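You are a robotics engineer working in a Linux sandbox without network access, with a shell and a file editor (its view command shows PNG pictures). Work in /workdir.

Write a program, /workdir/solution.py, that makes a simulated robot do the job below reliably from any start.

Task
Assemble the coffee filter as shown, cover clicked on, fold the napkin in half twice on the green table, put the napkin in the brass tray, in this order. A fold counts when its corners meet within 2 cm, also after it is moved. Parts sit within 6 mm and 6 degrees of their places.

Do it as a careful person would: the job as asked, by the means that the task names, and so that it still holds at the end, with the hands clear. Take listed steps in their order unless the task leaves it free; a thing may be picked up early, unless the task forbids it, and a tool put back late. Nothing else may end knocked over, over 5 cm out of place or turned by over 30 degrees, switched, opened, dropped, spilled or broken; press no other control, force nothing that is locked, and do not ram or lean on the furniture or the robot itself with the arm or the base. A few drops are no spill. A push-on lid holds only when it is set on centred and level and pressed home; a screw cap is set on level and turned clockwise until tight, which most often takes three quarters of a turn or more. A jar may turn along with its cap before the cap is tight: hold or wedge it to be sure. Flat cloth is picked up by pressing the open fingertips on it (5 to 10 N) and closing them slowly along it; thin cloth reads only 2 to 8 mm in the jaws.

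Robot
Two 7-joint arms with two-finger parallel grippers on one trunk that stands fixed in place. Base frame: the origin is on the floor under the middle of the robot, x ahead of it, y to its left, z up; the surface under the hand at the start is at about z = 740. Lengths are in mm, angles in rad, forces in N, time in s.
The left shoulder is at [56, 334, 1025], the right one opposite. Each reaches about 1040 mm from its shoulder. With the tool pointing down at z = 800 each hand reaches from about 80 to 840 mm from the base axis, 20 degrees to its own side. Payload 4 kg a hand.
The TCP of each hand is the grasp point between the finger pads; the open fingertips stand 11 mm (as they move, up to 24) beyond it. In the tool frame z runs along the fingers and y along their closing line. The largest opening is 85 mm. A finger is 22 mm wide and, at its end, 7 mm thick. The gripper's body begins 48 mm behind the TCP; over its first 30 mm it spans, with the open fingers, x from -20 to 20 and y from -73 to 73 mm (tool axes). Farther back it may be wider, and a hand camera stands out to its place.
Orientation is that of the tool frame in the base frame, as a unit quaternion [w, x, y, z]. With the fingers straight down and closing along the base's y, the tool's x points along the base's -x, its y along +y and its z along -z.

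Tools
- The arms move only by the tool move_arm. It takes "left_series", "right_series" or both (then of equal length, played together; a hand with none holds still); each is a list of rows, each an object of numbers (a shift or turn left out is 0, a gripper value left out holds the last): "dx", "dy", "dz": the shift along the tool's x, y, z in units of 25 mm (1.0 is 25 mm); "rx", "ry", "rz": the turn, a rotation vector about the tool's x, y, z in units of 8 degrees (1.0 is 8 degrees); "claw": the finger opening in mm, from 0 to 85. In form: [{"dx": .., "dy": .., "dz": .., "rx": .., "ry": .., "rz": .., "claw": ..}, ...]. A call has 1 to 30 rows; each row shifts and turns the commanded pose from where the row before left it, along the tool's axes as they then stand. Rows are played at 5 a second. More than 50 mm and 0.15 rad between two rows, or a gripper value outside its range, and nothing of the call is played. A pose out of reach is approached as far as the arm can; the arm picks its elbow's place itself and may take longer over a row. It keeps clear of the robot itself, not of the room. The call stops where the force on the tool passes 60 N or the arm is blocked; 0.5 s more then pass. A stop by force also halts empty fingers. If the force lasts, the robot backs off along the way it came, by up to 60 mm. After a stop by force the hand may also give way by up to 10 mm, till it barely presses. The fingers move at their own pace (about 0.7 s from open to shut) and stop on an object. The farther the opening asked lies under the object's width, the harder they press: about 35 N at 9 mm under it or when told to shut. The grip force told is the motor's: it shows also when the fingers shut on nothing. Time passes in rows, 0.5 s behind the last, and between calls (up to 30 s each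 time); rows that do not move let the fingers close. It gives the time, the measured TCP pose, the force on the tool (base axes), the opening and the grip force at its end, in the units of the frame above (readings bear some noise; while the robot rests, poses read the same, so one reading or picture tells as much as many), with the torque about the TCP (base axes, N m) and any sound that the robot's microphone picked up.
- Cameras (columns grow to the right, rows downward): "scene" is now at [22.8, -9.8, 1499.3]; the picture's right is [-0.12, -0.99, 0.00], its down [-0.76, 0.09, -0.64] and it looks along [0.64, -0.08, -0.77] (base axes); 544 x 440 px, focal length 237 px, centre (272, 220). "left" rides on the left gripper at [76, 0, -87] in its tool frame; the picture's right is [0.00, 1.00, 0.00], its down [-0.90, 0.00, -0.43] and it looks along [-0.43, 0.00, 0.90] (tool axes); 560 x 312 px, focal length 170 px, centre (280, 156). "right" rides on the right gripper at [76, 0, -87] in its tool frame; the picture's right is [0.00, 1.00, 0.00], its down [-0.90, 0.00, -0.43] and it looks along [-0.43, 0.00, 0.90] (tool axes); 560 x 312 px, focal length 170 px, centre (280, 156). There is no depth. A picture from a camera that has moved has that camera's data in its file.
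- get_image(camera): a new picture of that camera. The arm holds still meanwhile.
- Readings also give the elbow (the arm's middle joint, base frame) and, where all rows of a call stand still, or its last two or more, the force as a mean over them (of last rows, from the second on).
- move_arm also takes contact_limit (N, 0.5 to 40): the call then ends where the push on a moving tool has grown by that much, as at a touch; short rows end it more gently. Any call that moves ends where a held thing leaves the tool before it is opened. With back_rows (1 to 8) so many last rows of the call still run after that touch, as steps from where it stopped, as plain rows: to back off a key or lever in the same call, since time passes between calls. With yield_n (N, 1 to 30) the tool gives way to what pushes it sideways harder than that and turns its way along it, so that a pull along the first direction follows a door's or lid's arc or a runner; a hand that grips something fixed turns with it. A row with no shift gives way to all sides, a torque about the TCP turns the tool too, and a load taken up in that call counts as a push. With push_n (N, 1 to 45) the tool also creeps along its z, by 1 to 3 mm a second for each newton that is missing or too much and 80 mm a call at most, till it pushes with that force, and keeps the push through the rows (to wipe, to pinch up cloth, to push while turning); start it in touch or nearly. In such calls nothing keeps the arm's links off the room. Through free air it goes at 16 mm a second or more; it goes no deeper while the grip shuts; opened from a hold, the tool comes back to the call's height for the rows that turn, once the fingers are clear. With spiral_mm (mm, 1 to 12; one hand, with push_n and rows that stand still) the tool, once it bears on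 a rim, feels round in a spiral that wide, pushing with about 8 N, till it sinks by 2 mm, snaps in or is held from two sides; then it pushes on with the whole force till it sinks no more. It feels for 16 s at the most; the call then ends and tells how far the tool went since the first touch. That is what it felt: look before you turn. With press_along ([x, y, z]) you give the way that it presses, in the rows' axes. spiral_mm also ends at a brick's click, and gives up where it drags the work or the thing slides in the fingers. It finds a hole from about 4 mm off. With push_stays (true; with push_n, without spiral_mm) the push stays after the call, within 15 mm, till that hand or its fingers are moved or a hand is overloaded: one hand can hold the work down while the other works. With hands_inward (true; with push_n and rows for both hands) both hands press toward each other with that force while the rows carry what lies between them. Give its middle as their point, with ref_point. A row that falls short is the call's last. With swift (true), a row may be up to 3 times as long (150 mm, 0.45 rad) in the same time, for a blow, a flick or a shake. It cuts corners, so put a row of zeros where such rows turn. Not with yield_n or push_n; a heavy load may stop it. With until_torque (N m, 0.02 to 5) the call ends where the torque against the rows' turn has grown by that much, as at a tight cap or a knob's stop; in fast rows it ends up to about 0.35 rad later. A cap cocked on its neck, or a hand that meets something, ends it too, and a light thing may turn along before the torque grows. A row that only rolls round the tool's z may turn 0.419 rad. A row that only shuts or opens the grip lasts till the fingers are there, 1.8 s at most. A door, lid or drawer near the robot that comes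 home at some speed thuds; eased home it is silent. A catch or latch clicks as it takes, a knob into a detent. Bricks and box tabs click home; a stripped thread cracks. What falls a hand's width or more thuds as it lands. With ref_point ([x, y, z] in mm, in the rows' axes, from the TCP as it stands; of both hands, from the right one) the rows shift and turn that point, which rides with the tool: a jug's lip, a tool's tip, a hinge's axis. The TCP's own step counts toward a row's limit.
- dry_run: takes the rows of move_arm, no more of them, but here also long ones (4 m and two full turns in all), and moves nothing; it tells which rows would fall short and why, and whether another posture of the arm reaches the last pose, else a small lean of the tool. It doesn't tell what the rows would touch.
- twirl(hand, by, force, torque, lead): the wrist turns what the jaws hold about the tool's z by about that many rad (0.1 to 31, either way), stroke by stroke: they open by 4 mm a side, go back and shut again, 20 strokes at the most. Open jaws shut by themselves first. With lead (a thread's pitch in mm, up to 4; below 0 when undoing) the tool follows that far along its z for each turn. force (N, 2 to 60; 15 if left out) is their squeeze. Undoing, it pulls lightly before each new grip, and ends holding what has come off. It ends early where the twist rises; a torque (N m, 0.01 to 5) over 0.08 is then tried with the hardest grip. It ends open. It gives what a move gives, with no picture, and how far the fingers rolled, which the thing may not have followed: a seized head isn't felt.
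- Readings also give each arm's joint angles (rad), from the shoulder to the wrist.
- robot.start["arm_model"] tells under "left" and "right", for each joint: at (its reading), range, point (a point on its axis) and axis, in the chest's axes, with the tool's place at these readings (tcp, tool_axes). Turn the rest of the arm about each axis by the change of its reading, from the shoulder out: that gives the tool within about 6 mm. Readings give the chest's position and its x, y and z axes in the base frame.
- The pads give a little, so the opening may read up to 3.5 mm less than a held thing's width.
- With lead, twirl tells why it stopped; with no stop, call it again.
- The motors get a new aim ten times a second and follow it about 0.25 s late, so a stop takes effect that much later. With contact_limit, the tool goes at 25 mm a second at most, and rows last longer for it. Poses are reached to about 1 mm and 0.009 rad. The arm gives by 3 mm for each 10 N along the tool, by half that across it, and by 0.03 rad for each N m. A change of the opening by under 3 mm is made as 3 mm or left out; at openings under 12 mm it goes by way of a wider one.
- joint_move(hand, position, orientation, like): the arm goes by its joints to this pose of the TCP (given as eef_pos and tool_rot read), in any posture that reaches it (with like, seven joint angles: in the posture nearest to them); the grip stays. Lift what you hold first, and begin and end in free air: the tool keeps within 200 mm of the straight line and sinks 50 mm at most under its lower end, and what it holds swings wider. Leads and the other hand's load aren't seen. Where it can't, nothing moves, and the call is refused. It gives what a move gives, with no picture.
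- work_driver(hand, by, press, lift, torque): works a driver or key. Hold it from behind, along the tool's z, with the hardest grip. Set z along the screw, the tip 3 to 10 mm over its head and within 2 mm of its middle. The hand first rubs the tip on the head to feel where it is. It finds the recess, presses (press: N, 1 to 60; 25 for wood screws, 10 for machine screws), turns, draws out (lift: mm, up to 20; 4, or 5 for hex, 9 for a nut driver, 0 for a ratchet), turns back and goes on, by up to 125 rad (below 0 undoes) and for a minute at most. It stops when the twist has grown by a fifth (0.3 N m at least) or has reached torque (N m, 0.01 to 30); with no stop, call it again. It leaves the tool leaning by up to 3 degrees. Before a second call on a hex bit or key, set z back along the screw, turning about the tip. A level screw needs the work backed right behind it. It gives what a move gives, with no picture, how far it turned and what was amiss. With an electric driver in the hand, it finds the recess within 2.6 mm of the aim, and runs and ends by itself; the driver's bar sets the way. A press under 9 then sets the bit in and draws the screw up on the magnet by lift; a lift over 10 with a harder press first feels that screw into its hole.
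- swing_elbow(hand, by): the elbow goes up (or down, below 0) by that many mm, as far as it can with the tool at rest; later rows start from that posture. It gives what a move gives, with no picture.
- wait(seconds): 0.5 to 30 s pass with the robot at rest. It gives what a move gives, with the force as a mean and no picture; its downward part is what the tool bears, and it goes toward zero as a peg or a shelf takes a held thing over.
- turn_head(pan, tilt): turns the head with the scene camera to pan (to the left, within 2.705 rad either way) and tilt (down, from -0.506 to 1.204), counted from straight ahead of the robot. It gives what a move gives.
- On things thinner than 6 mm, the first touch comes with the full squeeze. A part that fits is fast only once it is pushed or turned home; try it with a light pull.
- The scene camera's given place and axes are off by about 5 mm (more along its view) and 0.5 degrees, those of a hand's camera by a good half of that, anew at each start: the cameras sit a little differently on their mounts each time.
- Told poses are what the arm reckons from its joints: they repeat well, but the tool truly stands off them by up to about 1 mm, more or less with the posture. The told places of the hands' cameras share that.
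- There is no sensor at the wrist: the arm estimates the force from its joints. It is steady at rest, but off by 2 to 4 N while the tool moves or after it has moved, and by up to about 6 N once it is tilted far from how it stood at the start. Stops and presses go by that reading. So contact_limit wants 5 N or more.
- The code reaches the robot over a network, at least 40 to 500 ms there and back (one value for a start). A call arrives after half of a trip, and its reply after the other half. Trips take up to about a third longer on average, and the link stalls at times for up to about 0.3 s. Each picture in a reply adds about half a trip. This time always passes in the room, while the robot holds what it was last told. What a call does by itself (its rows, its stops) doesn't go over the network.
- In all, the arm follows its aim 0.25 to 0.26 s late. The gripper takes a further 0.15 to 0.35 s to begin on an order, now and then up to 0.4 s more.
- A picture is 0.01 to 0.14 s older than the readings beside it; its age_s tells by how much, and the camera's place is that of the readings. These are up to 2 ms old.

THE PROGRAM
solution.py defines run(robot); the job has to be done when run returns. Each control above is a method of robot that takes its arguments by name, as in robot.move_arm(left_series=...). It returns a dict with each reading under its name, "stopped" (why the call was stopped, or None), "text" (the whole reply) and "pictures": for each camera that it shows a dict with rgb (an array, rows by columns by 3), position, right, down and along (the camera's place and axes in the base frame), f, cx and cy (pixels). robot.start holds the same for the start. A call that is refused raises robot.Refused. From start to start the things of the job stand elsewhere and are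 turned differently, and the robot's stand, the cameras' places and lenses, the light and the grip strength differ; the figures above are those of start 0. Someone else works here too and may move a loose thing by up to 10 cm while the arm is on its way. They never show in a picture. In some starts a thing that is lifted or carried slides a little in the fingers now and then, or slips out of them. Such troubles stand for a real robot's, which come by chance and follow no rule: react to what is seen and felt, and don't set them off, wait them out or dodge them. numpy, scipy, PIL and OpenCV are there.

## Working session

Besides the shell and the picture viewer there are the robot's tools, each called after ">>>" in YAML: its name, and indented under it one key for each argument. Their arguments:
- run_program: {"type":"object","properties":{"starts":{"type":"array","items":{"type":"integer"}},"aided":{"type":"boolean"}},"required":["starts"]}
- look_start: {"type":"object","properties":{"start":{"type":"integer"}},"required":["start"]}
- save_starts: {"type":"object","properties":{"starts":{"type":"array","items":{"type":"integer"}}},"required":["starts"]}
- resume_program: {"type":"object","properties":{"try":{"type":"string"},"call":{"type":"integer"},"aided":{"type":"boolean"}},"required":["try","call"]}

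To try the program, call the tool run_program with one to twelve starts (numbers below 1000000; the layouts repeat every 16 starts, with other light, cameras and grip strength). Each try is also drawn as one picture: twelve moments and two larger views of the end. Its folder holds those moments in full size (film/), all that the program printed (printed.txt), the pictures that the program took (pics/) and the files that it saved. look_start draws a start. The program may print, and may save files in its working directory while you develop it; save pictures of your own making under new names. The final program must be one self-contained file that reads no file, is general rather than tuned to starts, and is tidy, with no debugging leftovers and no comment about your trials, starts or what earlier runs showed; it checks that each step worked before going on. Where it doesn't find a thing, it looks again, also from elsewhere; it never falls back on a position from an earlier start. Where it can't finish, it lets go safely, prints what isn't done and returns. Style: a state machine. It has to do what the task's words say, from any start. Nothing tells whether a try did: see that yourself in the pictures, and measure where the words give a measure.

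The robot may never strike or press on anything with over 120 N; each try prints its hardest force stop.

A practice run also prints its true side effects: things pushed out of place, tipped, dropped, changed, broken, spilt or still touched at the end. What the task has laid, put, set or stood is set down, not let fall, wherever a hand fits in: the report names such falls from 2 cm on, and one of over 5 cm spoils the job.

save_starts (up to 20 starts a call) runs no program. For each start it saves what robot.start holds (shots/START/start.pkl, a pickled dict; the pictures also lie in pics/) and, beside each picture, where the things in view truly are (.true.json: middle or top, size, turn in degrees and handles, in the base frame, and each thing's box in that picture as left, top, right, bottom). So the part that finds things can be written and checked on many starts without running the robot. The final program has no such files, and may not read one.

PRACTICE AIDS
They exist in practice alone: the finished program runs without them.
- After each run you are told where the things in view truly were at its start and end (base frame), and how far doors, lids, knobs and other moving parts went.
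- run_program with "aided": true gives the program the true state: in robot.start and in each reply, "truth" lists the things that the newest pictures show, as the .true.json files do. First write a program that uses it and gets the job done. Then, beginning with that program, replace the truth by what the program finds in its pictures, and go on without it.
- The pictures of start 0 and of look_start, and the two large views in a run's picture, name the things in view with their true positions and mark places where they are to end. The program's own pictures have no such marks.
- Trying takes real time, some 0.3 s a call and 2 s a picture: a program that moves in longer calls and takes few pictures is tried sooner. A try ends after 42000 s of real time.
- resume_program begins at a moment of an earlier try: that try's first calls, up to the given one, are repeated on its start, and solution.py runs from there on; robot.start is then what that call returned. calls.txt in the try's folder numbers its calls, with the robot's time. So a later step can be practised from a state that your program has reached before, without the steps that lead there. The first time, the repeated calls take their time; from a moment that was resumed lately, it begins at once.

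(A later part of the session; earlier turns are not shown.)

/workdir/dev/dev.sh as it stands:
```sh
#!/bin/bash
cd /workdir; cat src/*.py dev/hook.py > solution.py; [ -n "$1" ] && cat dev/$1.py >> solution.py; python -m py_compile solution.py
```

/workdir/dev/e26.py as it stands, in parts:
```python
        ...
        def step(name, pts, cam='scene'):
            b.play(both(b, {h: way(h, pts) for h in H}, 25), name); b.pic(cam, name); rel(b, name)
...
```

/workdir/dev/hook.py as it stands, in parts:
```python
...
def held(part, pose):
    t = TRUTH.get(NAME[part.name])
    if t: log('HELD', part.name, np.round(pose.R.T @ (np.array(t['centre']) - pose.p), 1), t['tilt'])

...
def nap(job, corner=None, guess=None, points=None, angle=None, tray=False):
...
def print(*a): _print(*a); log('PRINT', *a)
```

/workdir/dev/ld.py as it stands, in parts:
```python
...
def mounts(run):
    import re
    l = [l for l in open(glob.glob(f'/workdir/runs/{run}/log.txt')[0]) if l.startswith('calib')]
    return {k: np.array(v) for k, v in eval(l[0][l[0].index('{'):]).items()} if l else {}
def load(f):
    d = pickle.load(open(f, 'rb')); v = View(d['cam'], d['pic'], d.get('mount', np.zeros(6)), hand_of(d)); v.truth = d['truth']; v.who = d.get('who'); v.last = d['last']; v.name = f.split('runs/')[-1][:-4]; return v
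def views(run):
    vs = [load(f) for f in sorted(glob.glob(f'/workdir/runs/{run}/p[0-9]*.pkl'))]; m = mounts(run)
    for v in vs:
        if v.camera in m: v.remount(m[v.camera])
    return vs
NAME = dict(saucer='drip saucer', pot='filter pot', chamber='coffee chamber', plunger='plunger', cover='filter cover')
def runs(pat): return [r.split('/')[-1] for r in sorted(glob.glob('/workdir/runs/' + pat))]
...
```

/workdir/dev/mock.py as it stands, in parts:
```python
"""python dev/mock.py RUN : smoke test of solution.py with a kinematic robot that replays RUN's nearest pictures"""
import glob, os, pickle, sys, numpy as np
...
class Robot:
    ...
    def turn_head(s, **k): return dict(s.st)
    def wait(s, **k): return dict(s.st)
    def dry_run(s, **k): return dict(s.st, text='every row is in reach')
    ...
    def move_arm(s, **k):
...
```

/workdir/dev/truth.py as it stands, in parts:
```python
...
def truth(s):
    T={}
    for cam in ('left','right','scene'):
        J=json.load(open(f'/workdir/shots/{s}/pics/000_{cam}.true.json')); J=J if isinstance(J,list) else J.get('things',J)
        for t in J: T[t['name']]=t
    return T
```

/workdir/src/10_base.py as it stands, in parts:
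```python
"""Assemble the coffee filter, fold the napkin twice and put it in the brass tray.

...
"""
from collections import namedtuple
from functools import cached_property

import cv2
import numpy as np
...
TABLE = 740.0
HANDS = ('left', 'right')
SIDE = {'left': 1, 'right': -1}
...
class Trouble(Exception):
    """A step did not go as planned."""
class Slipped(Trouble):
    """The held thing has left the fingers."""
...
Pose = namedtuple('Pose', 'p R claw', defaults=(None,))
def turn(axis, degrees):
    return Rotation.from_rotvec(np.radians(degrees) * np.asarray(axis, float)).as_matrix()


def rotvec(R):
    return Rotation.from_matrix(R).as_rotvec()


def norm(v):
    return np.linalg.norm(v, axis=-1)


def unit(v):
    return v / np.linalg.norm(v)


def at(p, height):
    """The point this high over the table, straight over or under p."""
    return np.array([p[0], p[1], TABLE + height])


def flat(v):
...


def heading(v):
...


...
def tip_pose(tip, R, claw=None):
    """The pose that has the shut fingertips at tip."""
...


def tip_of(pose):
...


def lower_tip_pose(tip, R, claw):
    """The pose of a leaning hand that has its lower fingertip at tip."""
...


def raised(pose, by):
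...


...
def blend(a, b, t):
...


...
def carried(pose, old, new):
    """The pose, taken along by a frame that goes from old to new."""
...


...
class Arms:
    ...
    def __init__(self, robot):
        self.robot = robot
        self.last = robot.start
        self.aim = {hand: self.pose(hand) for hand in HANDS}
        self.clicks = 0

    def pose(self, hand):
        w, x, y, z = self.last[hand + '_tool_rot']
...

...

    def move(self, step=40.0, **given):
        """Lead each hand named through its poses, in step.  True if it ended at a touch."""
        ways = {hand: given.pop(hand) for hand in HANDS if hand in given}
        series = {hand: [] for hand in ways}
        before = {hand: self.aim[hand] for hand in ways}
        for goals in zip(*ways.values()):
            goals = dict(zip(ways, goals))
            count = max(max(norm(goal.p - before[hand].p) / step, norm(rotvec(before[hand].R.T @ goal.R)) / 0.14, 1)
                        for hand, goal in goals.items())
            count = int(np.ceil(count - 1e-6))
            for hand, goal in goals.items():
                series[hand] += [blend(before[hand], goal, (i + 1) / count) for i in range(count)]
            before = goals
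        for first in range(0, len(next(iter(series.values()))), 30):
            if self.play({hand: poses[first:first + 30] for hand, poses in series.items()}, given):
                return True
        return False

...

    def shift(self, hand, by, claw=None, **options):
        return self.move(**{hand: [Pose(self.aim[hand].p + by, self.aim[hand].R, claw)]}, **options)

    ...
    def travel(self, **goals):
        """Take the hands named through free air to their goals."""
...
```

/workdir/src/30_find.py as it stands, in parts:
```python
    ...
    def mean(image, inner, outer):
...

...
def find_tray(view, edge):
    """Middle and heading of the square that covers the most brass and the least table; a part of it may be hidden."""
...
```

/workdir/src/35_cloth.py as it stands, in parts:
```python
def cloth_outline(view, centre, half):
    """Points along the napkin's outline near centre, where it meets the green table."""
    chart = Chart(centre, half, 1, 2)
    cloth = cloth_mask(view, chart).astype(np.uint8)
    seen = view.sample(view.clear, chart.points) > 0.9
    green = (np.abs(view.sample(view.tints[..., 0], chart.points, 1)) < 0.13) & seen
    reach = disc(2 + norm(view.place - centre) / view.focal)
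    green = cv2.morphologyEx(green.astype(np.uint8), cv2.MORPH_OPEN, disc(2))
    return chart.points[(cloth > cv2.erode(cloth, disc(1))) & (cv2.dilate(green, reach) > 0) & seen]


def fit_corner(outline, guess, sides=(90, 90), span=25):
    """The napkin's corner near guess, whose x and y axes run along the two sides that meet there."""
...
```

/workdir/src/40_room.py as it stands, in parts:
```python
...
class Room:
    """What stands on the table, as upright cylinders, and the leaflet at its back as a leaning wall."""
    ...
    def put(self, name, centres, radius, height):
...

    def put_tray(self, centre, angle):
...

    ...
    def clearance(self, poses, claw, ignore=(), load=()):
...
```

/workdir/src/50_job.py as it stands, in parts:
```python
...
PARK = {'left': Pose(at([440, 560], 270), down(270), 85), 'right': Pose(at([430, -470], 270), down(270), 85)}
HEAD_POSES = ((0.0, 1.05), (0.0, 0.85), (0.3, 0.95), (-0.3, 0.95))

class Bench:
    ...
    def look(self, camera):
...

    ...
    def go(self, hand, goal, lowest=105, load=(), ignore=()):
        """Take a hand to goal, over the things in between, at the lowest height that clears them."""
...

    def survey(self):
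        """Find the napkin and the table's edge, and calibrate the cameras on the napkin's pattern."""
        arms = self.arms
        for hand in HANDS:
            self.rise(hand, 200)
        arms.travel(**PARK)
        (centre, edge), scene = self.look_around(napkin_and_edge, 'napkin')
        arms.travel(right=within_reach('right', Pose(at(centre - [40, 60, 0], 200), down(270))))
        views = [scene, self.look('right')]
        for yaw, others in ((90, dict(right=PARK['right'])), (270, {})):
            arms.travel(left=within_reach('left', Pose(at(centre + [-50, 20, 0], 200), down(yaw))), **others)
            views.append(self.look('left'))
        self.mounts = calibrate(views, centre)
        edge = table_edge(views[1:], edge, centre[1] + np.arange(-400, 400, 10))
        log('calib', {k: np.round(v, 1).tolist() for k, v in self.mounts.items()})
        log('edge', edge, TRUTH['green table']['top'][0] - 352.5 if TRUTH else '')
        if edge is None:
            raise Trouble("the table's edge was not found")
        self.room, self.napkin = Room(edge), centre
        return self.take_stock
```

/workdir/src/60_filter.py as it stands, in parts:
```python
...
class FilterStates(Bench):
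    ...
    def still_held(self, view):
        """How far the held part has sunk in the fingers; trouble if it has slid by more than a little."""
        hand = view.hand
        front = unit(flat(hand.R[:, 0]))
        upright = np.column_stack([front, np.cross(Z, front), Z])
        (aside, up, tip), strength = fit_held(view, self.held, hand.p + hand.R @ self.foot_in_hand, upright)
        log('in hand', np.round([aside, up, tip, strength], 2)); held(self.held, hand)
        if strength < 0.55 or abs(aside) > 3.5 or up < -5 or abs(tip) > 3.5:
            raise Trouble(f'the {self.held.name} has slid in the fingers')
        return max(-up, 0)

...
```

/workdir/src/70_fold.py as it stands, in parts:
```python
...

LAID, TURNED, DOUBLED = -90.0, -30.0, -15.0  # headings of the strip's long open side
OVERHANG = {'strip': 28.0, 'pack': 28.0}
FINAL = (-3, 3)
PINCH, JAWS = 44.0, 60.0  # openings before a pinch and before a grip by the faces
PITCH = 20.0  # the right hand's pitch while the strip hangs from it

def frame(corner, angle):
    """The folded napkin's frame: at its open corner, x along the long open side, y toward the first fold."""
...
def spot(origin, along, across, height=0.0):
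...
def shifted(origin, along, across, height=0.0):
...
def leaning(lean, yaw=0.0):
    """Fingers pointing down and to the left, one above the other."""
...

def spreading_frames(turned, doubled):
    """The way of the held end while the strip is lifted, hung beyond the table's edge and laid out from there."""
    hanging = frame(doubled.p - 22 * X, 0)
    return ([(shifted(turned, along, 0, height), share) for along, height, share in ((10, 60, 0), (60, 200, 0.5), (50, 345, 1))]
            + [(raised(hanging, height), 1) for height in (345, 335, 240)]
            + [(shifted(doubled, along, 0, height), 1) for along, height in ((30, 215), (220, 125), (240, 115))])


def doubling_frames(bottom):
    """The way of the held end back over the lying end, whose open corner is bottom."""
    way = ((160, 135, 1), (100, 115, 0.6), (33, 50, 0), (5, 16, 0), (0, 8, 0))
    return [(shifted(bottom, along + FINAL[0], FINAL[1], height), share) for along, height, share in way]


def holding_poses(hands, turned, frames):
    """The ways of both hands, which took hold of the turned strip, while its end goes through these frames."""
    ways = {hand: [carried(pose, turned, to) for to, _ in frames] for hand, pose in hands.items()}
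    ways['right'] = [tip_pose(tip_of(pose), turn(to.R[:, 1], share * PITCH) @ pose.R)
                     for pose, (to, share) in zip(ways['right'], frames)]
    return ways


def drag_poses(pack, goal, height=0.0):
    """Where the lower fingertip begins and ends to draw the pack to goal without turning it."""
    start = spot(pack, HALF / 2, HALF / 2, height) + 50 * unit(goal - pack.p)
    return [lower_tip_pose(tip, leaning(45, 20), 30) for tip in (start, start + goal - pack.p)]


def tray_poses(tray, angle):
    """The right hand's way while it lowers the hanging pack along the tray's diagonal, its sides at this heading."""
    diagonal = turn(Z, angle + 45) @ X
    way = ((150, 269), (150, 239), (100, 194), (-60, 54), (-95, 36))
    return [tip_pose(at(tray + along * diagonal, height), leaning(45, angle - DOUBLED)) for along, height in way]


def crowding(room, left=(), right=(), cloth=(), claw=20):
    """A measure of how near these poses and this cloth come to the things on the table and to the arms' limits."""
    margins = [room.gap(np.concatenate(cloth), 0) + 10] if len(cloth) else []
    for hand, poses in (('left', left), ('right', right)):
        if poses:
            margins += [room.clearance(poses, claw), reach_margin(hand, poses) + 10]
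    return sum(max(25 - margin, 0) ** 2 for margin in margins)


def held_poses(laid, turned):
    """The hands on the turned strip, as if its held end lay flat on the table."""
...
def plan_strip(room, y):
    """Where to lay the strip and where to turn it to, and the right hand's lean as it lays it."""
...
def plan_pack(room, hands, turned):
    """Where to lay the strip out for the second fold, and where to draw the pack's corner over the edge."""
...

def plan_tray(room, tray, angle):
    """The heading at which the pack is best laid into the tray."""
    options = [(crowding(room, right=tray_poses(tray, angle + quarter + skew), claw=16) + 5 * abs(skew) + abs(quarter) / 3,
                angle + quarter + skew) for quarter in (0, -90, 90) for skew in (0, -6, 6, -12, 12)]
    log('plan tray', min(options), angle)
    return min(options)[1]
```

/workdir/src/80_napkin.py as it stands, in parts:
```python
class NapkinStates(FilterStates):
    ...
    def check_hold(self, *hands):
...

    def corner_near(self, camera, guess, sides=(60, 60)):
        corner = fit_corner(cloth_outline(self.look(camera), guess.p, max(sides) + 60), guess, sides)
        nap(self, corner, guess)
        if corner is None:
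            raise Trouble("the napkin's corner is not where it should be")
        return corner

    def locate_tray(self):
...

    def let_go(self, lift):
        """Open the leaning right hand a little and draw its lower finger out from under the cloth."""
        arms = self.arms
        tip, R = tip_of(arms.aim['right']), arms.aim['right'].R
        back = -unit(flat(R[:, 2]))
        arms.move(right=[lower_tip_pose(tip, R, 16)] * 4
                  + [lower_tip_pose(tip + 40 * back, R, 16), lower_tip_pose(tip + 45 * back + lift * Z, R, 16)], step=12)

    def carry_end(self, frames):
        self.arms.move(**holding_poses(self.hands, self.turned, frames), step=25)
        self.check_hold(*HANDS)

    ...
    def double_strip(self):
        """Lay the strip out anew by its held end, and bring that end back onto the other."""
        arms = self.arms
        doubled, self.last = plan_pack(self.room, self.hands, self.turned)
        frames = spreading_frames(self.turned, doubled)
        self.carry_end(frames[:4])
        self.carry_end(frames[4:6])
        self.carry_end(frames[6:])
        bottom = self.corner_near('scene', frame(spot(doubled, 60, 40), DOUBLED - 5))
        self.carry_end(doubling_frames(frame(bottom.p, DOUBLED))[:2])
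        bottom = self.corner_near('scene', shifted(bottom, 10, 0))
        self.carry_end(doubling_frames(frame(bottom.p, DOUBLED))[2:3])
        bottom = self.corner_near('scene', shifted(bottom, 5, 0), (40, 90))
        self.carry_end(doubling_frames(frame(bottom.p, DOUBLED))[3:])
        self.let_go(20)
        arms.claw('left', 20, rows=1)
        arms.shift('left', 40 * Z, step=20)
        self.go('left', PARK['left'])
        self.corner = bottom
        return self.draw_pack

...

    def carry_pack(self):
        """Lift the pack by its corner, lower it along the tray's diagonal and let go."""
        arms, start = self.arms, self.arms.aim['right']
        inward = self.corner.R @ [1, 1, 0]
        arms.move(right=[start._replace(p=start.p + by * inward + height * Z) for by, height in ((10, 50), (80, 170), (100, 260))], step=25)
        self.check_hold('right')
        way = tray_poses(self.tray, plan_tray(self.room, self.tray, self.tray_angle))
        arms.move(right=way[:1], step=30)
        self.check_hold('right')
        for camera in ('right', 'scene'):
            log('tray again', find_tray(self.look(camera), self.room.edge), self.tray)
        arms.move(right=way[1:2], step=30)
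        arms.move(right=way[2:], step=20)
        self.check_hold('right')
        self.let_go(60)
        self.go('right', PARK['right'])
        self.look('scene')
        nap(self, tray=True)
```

View /tmp/s.png

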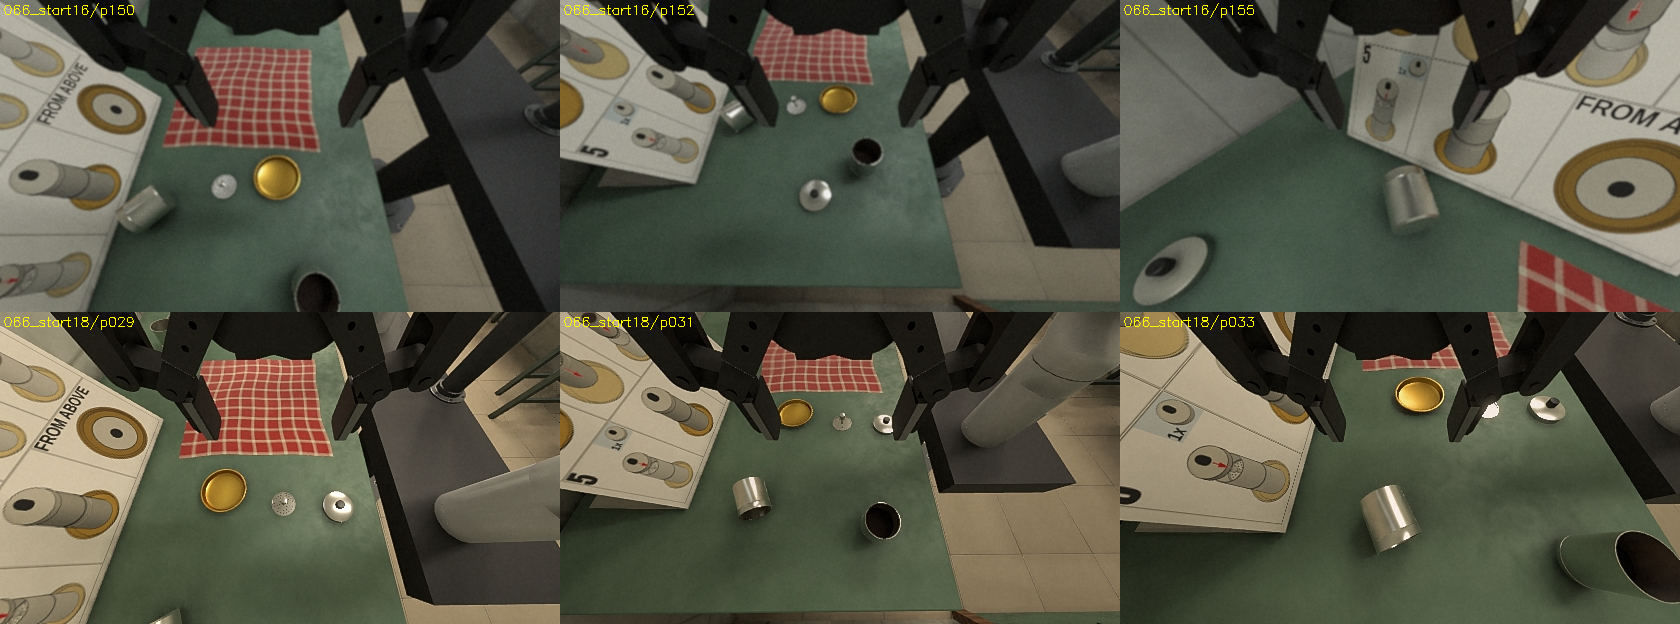

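```bash
cd /workdir
python - <<'P'
s = open('src/10_base.py').read()
a = s.index('    def move(self, step'); b = s.index('    def shift(self')
s = s[:a] + '''    def subdivided(self, ways, step):
        """The ways with poses put in between, so that each is one row from the last."""
        series = {hand: [] for hand in ways}
        before = self.aim
        for goals in zip(*ways.values()):
            goals = dict(zip(ways, goals))
            count = max(max(norm(goal.p - before[hand].p) / step, norm(rotvec(before[hand].R.T @ goal.R)) / 0.14, 1)
                        for hand, goal in goals.items())
            count = int(np.ceil(count - 1e-6))
            for hand, goal in goals.items():
                series[hand] += [blend(before[hand], goal, (i + 1) / count) for i in range(count)]
            before = goals
        return series

    def move(self, step=40.0, **given):
        """Lead each hand named through its poses, in step.  True if it ended at a touch."""
        ways = {hand: given.pop(hand) for hand in HANDS if hand in given}
        while all(ways.values()):
            ways = self.subdivided(ways, step)
            played = self.play({hand: poses[:30] for hand, poses in ways.items()}, given)
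            if self.last['stopped']:
                return True
            ways = {hand: poses[played:] for hand, poses in ways.items()}
        return False

    def play(self, series, options):
        """Make one call of these poses, and tell how many of them were played."""
        rows = {hand + '_series': self.rows(hand, poses) for hand, poses in series.items()}
        self.last = self.robot.move_arm(**rows, **options)
        text, stopped = self.last['text'], self.last['stopped']
        self.clicks += 'heard' in text and ('snap' in text or 'click' in text)
        short = re.search(r'(?:out of reach|would meet).*?row (\\d+)|row (\\d+).*?would meet', text)
        played = int(short[1] or short[2]) if short else len(next(iter(series.values())))
        miss = 0
        for hand, poses in series.items():
            now, goal = self.pose(hand), poses[:played][-1]
            self.aim[hand] = Pose(goal.p, goal.R)
            miss = max(miss, norm(goal.p - now.p), 100 * norm(rotvec(goal.R.T @ now.R)))
            if stopped or short or 'push_n' in options:
                nearest = min(poses, key=lambda pose: norm(pose.p - now.p))
                self.aim[hand] = Pose(now.p, nearest.R if norm(rotvec(nearest.R.T @ now.R)) < 0.03 else now.R)
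        if stopped and 'left the tool' in text:
            raise Slipped('it slipped from the fingers')
        if short and miss > self.slack:
            raise Trouble('a pose is out of reach')
        if stopped and 'contact_limit' not in options:
            raise Trouble('the arm was stopped')
        return played

    def take_posture(self, hand, angles):
        """Bring the arm's joints near these angles while the hand ends where it is."""
        if np.abs(np.subtract(self.last[hand + '_joint angles'], angles)).max() > 1:
            self.last = self.robot.joint_move(hand=hand, position=self.last[hand + '_eef_pos'],
                                              orientation=self.last[hand + '_tool_rot'], like=angles)
            self.aim[hand] = self.pose(hand)

''' + s[b:]
s = s.replace("        self.clicks = 0\n", "        self.clicks = 0\n        self.slack = 4.0  # by how much a hand may fall short of a pose\n")
s = s.replace("from collections import namedtuple\n", "import re\nfrom collections import namedtuple\n")
open('src/10_base.py', 'w').write(s)

s = open('src/50_job.py').read()
s = s.replace("HEAD_POSES =", "POSTURE = {'left': [-0.15, 0.38, 0.55, 1.55, -0.2, 1.26, -0.8], 'right': [-0.1, 0.25, 0.25, 1.7, -0.1, 1.2, 2.0]}  # when parked\nHEAD_POSES =")
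s = s.replace('''    def survey(self):''', '''    def park(self, *hands):
        """Take the hands out of the way, with the elbows in their usual places."""
        for hand in hands:
            self.go(hand, PARK[hand])
            self.arms.take_posture(hand, POSTURE[hand])

    def survey(self):''')
s = s.replace("        arms.travel(**PARK)\n", "        arms.travel(**PARK)\n        for hand in HANDS:\n            arms.take_posture(hand, POSTURE[hand])\n")
open('src/50_job.py', 'w').write(s)

s = open('src/60_filter.py').read()
s = s.replace('''        hand = view.hand
        front = unit''', '''        if not self.held.step:  # on its short knob it cannot slide far without falling out
            return 0.0
        hand = view.hand
        front = unit''')
s = s.replace("if strength < 0.55 or abs(aside) > 3.5 or up < -5 or abs(tip) > 3.5:", "if strength < 0.55 or abs(aside) > 5 or up < -11 or abs(tip) > 5:")
s = s.replace("return max(-up, 0)", "return max(-up - 2, 0)")
open('src/60_filter.py', 'w').write(s)
P
grep -h "would meet" runs/0[0-4]*/log.txt runs/0[0-4]*/printed.txt 2>/dev/null | cut -c1-250 | sort | uniq | head -5; python - <<'P'
import pickle,glob
for r in ('066_start21','066_start27','066_start22'):
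    print([pickle.load(open(f,'rb'))['last']['right_joint angles'] for f in sorted(glob.glob(f'/workdir/runs/{r}/p[0-9]*.pkl'))[::14]])
P
```

```text
    | left hand out of reach, approached as far as the arm can: row 1 (row 1: the arm would meet the other arm; shor
    | left hand out of reach, approached as far as the arm can: row 2 (row 2: the arm would meet the other arm; shor
    | left hand out of reach, approached as far as the arm can: row 24 (row 24: the arm would meet the other arm; sh
    | left hand out of reach, approached as far as the arm can: row 3 (row 3: the arm would meet the other arm; shor
    | left hand out of reach, approached as far as the arm can: row 5 (row 5: the arm would meet the other arm; shor
[[-0.037, 0.253, 0.417, 1.703, -0.112, 1.208, 2.056], [-0.079, 0.251, 0.365, 1.705, -0.098, 1.204, 2.042], [0.344, 1.066, 0.206, 0.974, -0.206, 1.119, 1.468]]
[[-0.291, 0.244, 0.093, 1.696, -0.024, 1.201, 1.958], [-0.29, 0.243, 0.096, 1.703, -0.026, 1.197, 1.96], [-0.29, 0.243, 0.096, 1.703, -0.026, 1.197, 1.96], [-0.511, 1.068, -0.745, 0.602, -0.145, 1.677, 0.063]]
[[0.117, 0.265, 0.616, 1.71, -0.159, 1.213, 2.11], [0.12, 0.264, 0.62, 1.714, -0.159, 1.213, 2.108], [1.239, 0.899, 0.274, 2.473, -2.555, 1.07, 1.478]]
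```

```bash
cd /workdir; python - <<'P'
s = open('src/10_base.py').read()
s = s.replace('''        ways = {hand: given.pop(hand) for hand in HANDS if hand in given}
        while all(ways.values()):
            ways = self.subdivided(ways, step)
            played = self.play({hand: poses[:30] for hand, poses in ways.items()}, given)
            if self.last['stopped']:
                return True
            ways = {hand: poses[played:] for hand, poses in ways.items()}
        return False
''', '''        ways = self.subdivided({hand: given.pop(hand) for hand in HANDS if hand in given}, step)
        for _ in range(20):
            played = self.play({hand: poses[:30] for hand, poses in ways.items()}, given)
            ways = self.subdivided({hand: poses[played:] for hand, poses in ways.items()}, 49)
            if self.last['stopped'] or not all(ways.values()):
                return bool(self.last['stopped'])
        raise Trouble('a pose is out of reach')
''')
s = s.replace(r'''re.search(r'(?:out of reach|would meet).*?row (\d+)|row (\d+).*?would meet', text)''', r'''re.search(r'out of reach.*?row (\d+)', text)''').replace("int(short[1] or short[2])", "int(short[1])")
open('src/10_base.py', 'w').write(s)

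s = open('src/70_fold.py').read()
s = s.replace("-90.0, -30.0, -15.0", "-90.0, -33.0, -15.0").replace("PITCH = 20.0", "PITCH = 32.0").replace("FINAL = (-3, 3)", "FINAL = (1, 6)\nSAG = 20.0")
a = s.index('def spreading_frames'); b = s.index('def drag_poses')
s = s[:a] + '''def spreading_frames(turned, doubled):
    """The way of the held end while the strip is lifted, hung beyond the table's edge and laid out from there.

    With each frame goes how far the hands are then set for hanging cloth, from 0 to 1.
    """
    hanging = frame([max(doubled.p[0] - 50, BEAM + 5), doubled.p[1]], 0)
    lifting, laying = ((10, 60, 0), (60, 200, 0.5), (50, 345, 1)), ((30, 215, 1), (220, 125, 0.6), (240, 115, 0.5))
    return ([(shifted(turned, along, 0, height), share) for along, height, share in lifting]
            + [(raised(hanging, height), 1) for height in (345, 335, 240)]
            + [(shifted(doubled, along, 0, height), share) for along, height, share in laying])


def doubling_frames(bottom):
    """The way of the held end back over the lying end, whose open corner is bottom."""
    way = ((160, 135, 0.5), (100, 115, 0.4), (33, 50, 0), (5, 16, 0), (0, 8, 0))
    return [(shifted(bottom, along + FINAL[0], FINAL[1], height), share) for along, height, share in way]


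def holding_poses(hands, turned, frames):
    """The ways of both hands, which took hold of the turned strip, while its end goes through these frames.

    For hanging cloth the left hand sinks, as it holds further in, and the right hand pitches, so that the two
    layers do not bend round its finger and shift.
    """
    ways = {hand: [] for hand in HANDS}
    for to, share in frames:
        left, right = (carried(hands[hand], turned, to) for hand in HANDS)
        ways['left'].append(raised(left, -SAG * min(2 * share, 1)))
        ways['right'].append(tip_pose(tip_of(right), turn(to.R[:, 1], share * PITCH) @ right.R))
    return ways


''' + s[b:]
a = s.index('def tray_poses'); b = s.index('def crowding')
s = s[:a] + '''def tray_poses(tray, angle, leans):
    """The right hand's way while it lowers the hanging pack along the tray's diagonal, its sides at this heading."""
    diagonal = turn(Z, angle + 45) @ X
    way = ((150, 269, 0), (150, 239, 0), (100, 194, 0.3), (-60, 54, 1), (-95, 36, 1))
    return [tip_pose(at(tray + along * diagonal, height), leaning(np.interp(share, (0, 1), leans), angle - DOUBLED))
            for along, height, share in way]


def release_poses(pose, lift):
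    """The leaning right hand opens a little and draws its lower finger out from under the cloth."""
    tip, back = tip_of(pose), -unit(flat(pose.R[:, 2]))
    return [lower_tip_pose(point, pose.R, 16) for point in [tip] * 4 + [tip + 38 * back, tip + 42 * back + lift * Z]]


''' + s[b:]
a = s.index('def plan_tray')
s = s[:a] + '''def plan_tray(room, tray, angle):
    """The best way to lay the pack into the tray."""
    options = []
    for quarter, skew, leans in product((0, -90, 90), (0, -6, 6, -12, 12), product((45, 35, 25), (45, 38, 31))):
        way = tray_poses(tray, angle + quarter + skew, leans)
        cost = crowding(room, right=way + release_poses(way[-1], 60)[3:], claw=16)
        options.append((cost + 5 * abs(skew) + abs(quarter) / 3 + 2 * (45 - leans[0]) + 5 * (45 - leans[1]), way))
        if options[-1][0] == min(o[0] for o in options): best = (round(options[-1][0]), quarter, skew, leans)
    log('plan tray', best)
    return min(options, key=lambda option: option[0])[1]
'''
open('src/70_fold.py', 'w').write(s)
s = open('src/10_base.py').read()
s = s.replace("from functools import cached_property\n", "from functools import cached_property\nfrom itertools import product\n").replace("HANDS = (", "BEAM = 135.0  # the front of the beam that the arms stand on\nHANDS = (", 1)
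open('src/10_base.py', 'w').write(s)
P
cat > dev/plan.py <<'E'
exec(open('/workdir/dev/ld.py').read())
exec(os.environ.get('V', '')) if (os := __import__('os')) else 0
log=lambda *a: print(a[1] if isinstance(a[1], tuple) else round(a[1]),end=' ')
for s in range(16):
    r=(runs(f'061_start{s}') or runs(f'060_start{s}') or runs(f'058_start{s}'))[0]
    T=load(sorted(glob.glob(f'/workdir/runs/{r}/p[0-9]*.pkl'))[-1]).truth; e=T['green table']['top'][0]-352.5
    room=Room(e); c=T['drip saucer']['centre']; room.put('s',c,45,12); room.put('st',c,30,138)
    t=T['brass tray']; ang=(t['yaw']+45)%90-45; room.put_tray(at(t['centre'],0),ang)
    t0=time.time(); print(s,round(e),end=': ')
    lean,laid,turned=plan_strip(room,T['napkin']['centre'][1]); doubled,last=plan_pack(room,held_poses(laid,turned),turned); a=plan_tray(room,at(t['centre'],0),ang)
    print('| lean',lean,'yc',laid.p[1]-174,'yR',turned.p[1],'yR2',doubled.p[1],'last',last[1],'tray',ang, '%.1fs' % (time.time()-t0))
E
python dev/plan.py
```

```text
0 360: 46 6 (322, -90, -12, (45, 38)) | lean 40 yc -155.0 yR -55.0 yR2 -135.0 last -165.0 tray 23.0 0.8s
1 260: 5 8 (312, 0, -12, (35, 38)) | lean 45 yc -32.0 yR 68.0 yR2 93.0 last 63.0 tray 4.0 0.9s
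2 210: 0 76 (292, 0, -12, (45, 38)) | lean 45 yc 22.0 yR 122.0 yR2 57.0 last 102.0 tray -7.0 0.9s
3 410: 124 6 (322, -90, -12, (45, 38)) | lean 30 yc 8.0 yR 108.0 yR2 28.0 last -2.0 tray 29.0 0.9s
4 360: 41 2 (322, -90, -12, (45, 38)) | lean 40 yc -9.0 yR 91.0 yR2 56.0 last 26.0 tray 2.0 0.9s
5 410: 105 2 (322, -90, -12, (45, 38)) | lean 35 yc -102.0 yR -2.0 yR2 -37.0 last -67.0 tray 14.0 0.9s
6 210: 4 17 (292, 0, -12, (45, 38)) | lean 45 yc 22.0 yR 122.0 yR2 117.0 last 102.0 tray -8.0 0.9s
7 260: 54 17 (292, 0, -12, (45, 38)) | lean 45 yc 81.0 yR 150.0 yR2 70.0 last 55.0 tray -2.0 0.9s
8 310: 3 2 (292, 0, -12, (45, 38)) | lean 45 yc 59.0 yR 159.0 yR2 124.0 last 94.0 tray -24.0 0.9s
9 310: 0 2 (292, 0, -12, (45, 38)) | lean 45 yc 23.0 yR 123.0 yR2 88.0 last 58.0 tray -1.0 0.9s
10 360: 80 3 (292, 0, -12, (45, 38)) | lean 35 yc 74.0 yR 174.0 yR2 124.0 last 94.0 tray -22.0 0.9s
11 310: 36 61 (292, 0, -12, (45, 38)) | lean 45 yc -47.0 yR 22.0 yR2 -43.0 last -13.0 tray -15.0 0.9s
12 210: 0 7 (292, 0, -12, (45, 38)) | lean 45 yc 27.0 yR 127.0 yR2 137.0 last 107.0 tray 1.0 0.9s
13 360: 78 3 (292, 0, -12, (45, 38)) | lean 40 yc -95.0 yR -26.0 yR2 -76.0 last -106.0 tray -30.0 0.9s
14 360: 80 2 (322, -90, -12, (45, 38)) | lean 35 yc 88.0 yR 188.0 yR2 153.0 last 123.0 tray -14.0 0.9s
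15 360: 80 2 (292, 0, -12, (45, 38)) | lean 35 yc 79.0 yR 179.0 yR2 144.0 last 114.0 tray -10.0 0.9s
```

```bash
cd /workdir; python - <<'P'
s = open('src/70_fold.py').read()
s = s.replace("def crowding(room, left=(), right=(), cloth=(), claw=20):", "def crowding(room, left=(), right=(), cloth=(), claw=20, ignore=()):").replace("room.clearance(poses, claw), reach", "room.clearance(poses, claw, ignore), reach")
s = s.replace("release_poses(way[-1], 60)[3:], claw=16)", "release_poses(way[-1], 60)[3:], claw=16, ignore=['tray'])")
open('src/70_fold.py', 'w').write(s)
P
python dev/plan.py | sed 's/| lean.*tray/tray/'; grep -h "let_go" runs/066_start2[127]/log.txt | cut -c1-150
```

```text
0 360: 46 6 (30, -90, 0, (45, 45)) tray 23.0 0.6s
1 260: 5 8 (40, 0, 0, (25, 45)) tray 4.0 0.7s
2 210: 0 76 (0, 0, 0, (45, 45)) tray -7.0 0.7s
3 410: 124 6 (30, -90, 0, (45, 45)) tray 29.0 0.8s
4 360: 41 2 (100, -90, 0, (45, 31)) tray 2.0 0.6s
5 410: 105 2 (30, -90, 0, (45, 45)) tray 14.0 0.6s
6 210: 4 17 (0, 0, 0, (45, 45)) tray -8.0 0.5s
7 260: 54 17 (21, 0, 0, (35, 45)) tray -2.0 1.0s
8 310: 3 2 (0, 0, 0, (45, 45)) tray -24.0 0.7s
9 310: 0 2 (0, 0, 0, (45, 45)) tray -1.0 0.7s
10 360: 80 3 (4, 0, 0, (45, 45)) tray -22.0 0.8s
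11 310: 36 61 (0, 0, 0, (45, 45)) tray -15.0 0.8s
12 210: 0 7 (0, 0, 0, (45, 45)) tray 1.0 0.8s
13 360: 78 3 (30, -90, 0, (45, 45)) tray -30.0 0.8s
14 360: 80 2 (30, -90, 0, (45, 45)) tray -14.0 0.8s
15 360: 80 2 (0, 0, 0, (45, 45)) tray -10.0 0.9s
#145 move_arm 242.4 let_go:1273 double_strip:1301  r [499.3, 50.2, 792.1] F[0.5, -1.5, -2.6] w16.4 g0.0
#172 move_arm 288.4 let_go:1273 carry_pack:1345  r [556.5, -375.7, 859.6] F[1.3, 0.0, 0.3] w15.6 g0.2
#132 move_arm 210.2 let_go:1273 double_strip:1301  r [280.9, 134.7, 791.2] F[1.1, 0.3, -1.9] w15.7 g0.1
#159 move_arm 252.2 let_go:1273 carry_pack:1345  r [361.7, -450.0, 859.6] F[1.6, 0.8, -3.0] w15.7 g0.0
#147 move_arm 258.6 let_go:1273 double_strip:1301  r [398.1, -53.2, 791.9] F[-2.6, -0.7, -2.9] w16.3 g0.1
#174 move_arm 303.3 let_go:1273 carry_pack:1345  r [476.1, -490.6, 859.8] F[0.3, -0.6, -4.2] w15.7 g0.0
```

```bash
cd /workdir; cat > /tmp/t.py <<'E'
exec(open('/workdir/dev/ld.py').read())
for r in runs('06[2346]_*'):
    vs = [v for v in views(r) if v.camera == 'scene' and 'double_strip' in ' '.join(v.who) and 'corner_near' in v.who[0]]
    if not vs: continue
    v = vs[0]; O = np.array(v.truth['napkin']['own_corners']); B = O[1:3].mean(0); out = []
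    for dx, dy in ((0, 0), (35, -45), (-30, 40), (35, 35), (-25, -45)):
        g = frame(B + [dx, dy, 0], -20); o = cloth_outline(v, g.p, 150); c = fit_corner(o, g, (70, 90), 60)
        if c: c = fit_corner(o, c._replace(R=g.R), (60, 60))
        out.append(None if c is None else tuple(np.round((c.p - B)[:2]).astype(int).tolist()))
    print(r, *out)
E
python /tmp/t.py
```

```text
062_start3 (-9, 0) (-8, -1) (-8, -1) (-8, -1) (-9, -1)
062_start9 (-12, -6) (-12, -6) (-13, -6) (-12, -6) (-12, -6)
063_start1 (-21, -8) (-20, -10) (-13, 14) None (-22, -9)
063_start12 (-12, 1) (-12, 1) (-12, 1) (-11, 0) (-12, 1)
064_start1 (-11, -4) (-11, -3) (-12, -3) (-12, -3) (-12, -3)
066_start17 (-16, -6) (-17, -7) (-16, -6) None (-16, -6)
066_start20 (-8, -6) (-7, -6) (-7, -6) (-7, -6) (-7, -5)
066_start21 (-7, -8) (-8, -8) (-7, -8) None (-7, -8)
066_start22 (-6, -4) (-5, -4) (-6, -4) (-6, -4) (-6, -4)
066_start25 (-10, -4) (-10, -5) (-10, -4) None (-10, -4)
066_start27 (-4, -4) (-4, -4) (-4, -4) (-5, -3) (-4, -3)
```

```bash
cd /workdir; python - <<'P'
s = open('src/80_napkin.py').read()
s = s.replace('''    def corner_near(self, camera, guess, sides=(60, 60)):
        corner = fit_corner(cloth_outline(self.look(camera), guess.p, max(sides) + 60), guess, sides)
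''', '''    def corner_near(self, camera, guess, sides=(60, 60), rough=False):
        outline = cloth_outline(self.look(camera), guess.p, 170)
        corner = fit_corner(outline, guess, (70, 90), 60) if rough else guess
        corner = corner and fit_corner(outline, Pose(corner.p, guess.R), sides)
''')
s = s.replace("bottom = self.corner_near('scene', frame(spot(doubled, 60, 40), DOUBLED - 5))", "bottom = self.corner_near('scene', frame(doubled.p + [52, 20, 0], DOUBLED - 3), rough=True)")
s = s.replace('''        for hand in HANDS:
            self.go(hand, PARK[hand])
        self.locate_tray()''', '''        self.arms.slack = 20
        self.park(*HANDS)
        self.locate_tray()''')
a = s.index('    def let_go'); b = s.index('    def carry_end')
s = s[:a] + '''    def let_go(self, lift):
        self.arms.move(right=release_poses(self.arms.aim['right'], lift), step=12)

''' + s[b:]
s = s.replace("        self.go('left', PARK['left'])\n", "        self.park('left')\n")
a = s.index('    def carry_pack')
s = s[:a] + '''    def carry_pack(self):
        """Lift the pack by its corner, lower it along the tray's diagonal and let go."""
        arms, start = self.arms, self.arms.aim['right']
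        inward = self.corner.R @ [1, 1, 0]
        way = [start._replace(p=start.p + by * inward + height * Z) for by, height in ((10, 50), (35, 95), (80, 170), (100, 260))]
        arms.move(right=way[:2], step=25)
        self.look('scene')
        arms.move(right=way[2:], step=25)
        self.check_hold('right')
        for _ in range(3):
            way = plan_tray(self.room, self.tray, self.tray_angle)
            arms.move(right=way[:1], step=30)
            self.check_hold('right')
            tray, angle = find_tray(self.look('scene'), self.room.edge) or (self.tray, self.tray_angle)
            log('tray again', tray - self.tray, angle - self.tray_angle)
            if norm(tray - self.tray) < 15 and abs((angle - self.tray_angle + 45) % 90 - 45) < 8:
                break
            self.tray, self.tray_angle = tray, angle
            self.room.put_tray(tray, angle)
        arms.move(right=way[1:], step=20)
        self.check_hold('right')
        self.let_go(60)
        self.park('right')
        self.look('scene')
        nap(self, tray=True)
'''
s = s.replace('''        self.carry_end(frames[:4])
''', '''        self.carry_end(frames[:1])
        self.look('scene')
        self.carry_end(frames[1:4])
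        self.look('scene')
''')
open('src/80_napkin.py', 'w').write(s)
s = open('dev/mock.py').read()
s = s.replace("    def wait(s", "    def joint_move(s, hand, like, **k): s.st[hand + '_joint angles'] = like; return dict(s.st)\n    def wait(s")
open('dev/mock.py', 'w').write(s)
P
cat > dev/x2.py <<'E'

import os as _os
_S = int(_os.getcwd().split('start')[-1]) if 'start' in _os.getcwd() else 0
_V = {16: (-33, 32, 20), 17: (-33, 32, 20), 18: (-33, 32, 20), 19: (-33, 32, 20), 20: (-37, 25, 20), 23: (-37, 25, 20), 24: (-33, 32, 0), 25: (-33, 32, 20), 26: (-37, 25, 0), 28: (-33, 32, 0), 29: (-37, 25, 20), 30: (-33, 32, 20)}
TURNED, PITCH, SAG = _V.get(_S, (-33, 32, 20))
log('VARIANT', TURNED, PITCH, SAG)
E
cat > dev/sum.py <<'E'
"""python dev/sum.py RUNNO : one line a start"""
import glob, re, sys, numpy as np
for r in sorted(glob.glob(f'/workdir/runs/{sys.argv[1]}_*'), key=lambda r: int(r.split('start')[1])):
    L = open(r + '/log.txt').read().split('\n'); N = [l for l in L if l.startswith('NAP')]
    def C(l): return np.array([[int(x) for x in q.split()[-3:]] for q in re.split(r' spread| seen', re.split(r'\] |frame |END ', l)[-1])[0].split(' | ')])
    def pick(key, k=0):
        m = [l for l in N if re.search(key, l)]
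        return m[k] if m and -len(m) <= k < len(m) else None
    f = lambda v: ','.join(str(int(x)) for x in v); out = [r.split('start')[1]] + [l[8:] for l in L if l.startswith('VARIANT')]
    if l := pick('turn_strip', -1): c = C(l); out += ['A', f((c[0] - c[3])[:2]), 'B', f((c[1] - c[2])[:2]), 'z', f(c[[0], 2])]
    if l := pick('grip_faces'): c = C(l); out += ['grip x', f(c[[0, 3], 0]), 'w', re.findall(r'([\d.]+)\]', l)[0]]
    if l := pick('double_strip.* w ', 1): c = C(l); out += ['hang', f(c[1] - c[2]), 'at', f(c[2] - c[3])]
    if l := pick('double_strip.*frame'): c = C(l); out += ['wipe', f((c[1] - c[2])[:2]), 'g', ','.join(l.split('guess ')[1].split()[:2])]
    if l := pick('(draw|check)_pack.*frame'): c = C(l); out += ['fold', ' '.join(f(q[:2]) for q in c), 's' + l.split()[-1]]
    if (l := pick('grip_faces', -1)) and pick('grip_pack'): c = C(l); out += ['grip x', f(c[:, 0]), 'w', re.findall(r'([\d.]+)\]', l)[0]]
    if l := pick('END'): out += ['END', f(C(l).mean(0)[:2]), 's' + l.split('spread ')[1].split()[0]]
    print(*out, *['!' + l[6:40] for l in L if l.startswith('PRINT') and not re.match('PRINT (fetch|stack|take)', l)][:3])
E
python dev/sum.py 066; dev/dev.sh x2; python dev/mock.py 066_start27; tail -1 /tmp/mock/log.txt | cut -c1-100
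```

```text
16 -45 0 !not done
17 -45 25 A -6,-6 B -5,-4 z -3 grip x -10,-7 w 1.2 hang 11,-21,4 at 31,-44,-96 !double_strip: the napkin's corner 
18 -40 25 !not done
19 -50 0 !survey: a pose is out of reach !survey: a pose is out of reach !survey: a pose is out of reach
20 -40 25 A -7,-5 B -5,-2 z -5 grip x -5,-6 w 1.7 hang 4,12,3 at 19,50,-322 wipe 1,7 g -22,5 fold 13,-2 0,12 -1,6 8,6 s21 grip x -7,-21,-22,-13 w 3.1 !carry_pack: a pose is out of reach
21 -45 0 A -7,-6 B -6,-2 z -4 grip x -10,-10 w 1.3 hang 6,26,25 at 18,36,-316 wipe 7,18 g -11,15 fold 13,2 6,16 -2,2 10,8 s18 grip x -15,-20,-27,-17 w 2.9 END -80,86 s15
22 -45 25 A -6,-4 B -6,-2 z -5 grip x -12,-13 w 2.0 hang 9,6,2 at 34,62,-319 wipe 2,6 g -24,19 fold 16,4 2,9 1,3 10,7 s17 grip x -8,-20,-21,-12 w 3.1 END -71,-93 s17
23 -50 0 A -6,-5 B -5,-1 z -4 grip x 0,-4 w 0.0 !grip_strip: the napkin is not in t
25 -30 40 A -7,-9 B -6,-3 z -3 grip x -18,-13 w 1.7 hang 25,20,20 at 20,86,-316 !double_strip: the napkin's corner 
27 -45 0 A -6,-5 B -6,-3 z -4 grip x -10,-11 w 1.6 hang 5,9,0 at 23,40,-315 wipe 0,7 g -9,10 fold 13,-2 0,8 0,1 9,5 s16 grip x -12,-23,-23,-16 w 2.9 END -71,-93 s15
28 -45 25 A -6,-4 B -6,-1 z -5 grip x -6,-9 w 0.0 !grip_strip: the napkin is not in t
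29 -40 40 !survey: a pose is out of reach !survey: a pose is out of reach !survey: a pose is out of reach
fetch_part: the pot has slid in the fingers
fetch_part: the pot has slid in the fingers
fetch_part: the pot has slid in the fingers
fetch_part: the pot has slid in the fingers
fetch_part: the pot has slid in the fingers
fetch_part: the pot has slid in the fingers
fetch_part: the pot has slid in the fingers
fetch_part: the pot has slid in the fingers
fetch_part: the pot has slid in the fingers
fetch_part: the pot has slid in the fingers
fetch_part: the pot has slid in the fingers
fetch_part: the pot has slid in the fingers
fetch_part: the pot has slid in the fingers
fetch_part: the pot has slid in the fingers
fetch_part: the pot has slid in the fingers
fetch_part: the pot has slid in the fingers
fetch_part: the pot has slid in the fingers
fetch_part: the pot has slid in the fingers
fetch_part: the pot has slid in the fingers
fetch_part: the pot has slid in the fingers
fetch_part: the pot has slid in the fingers
not done
PRINT not done
```

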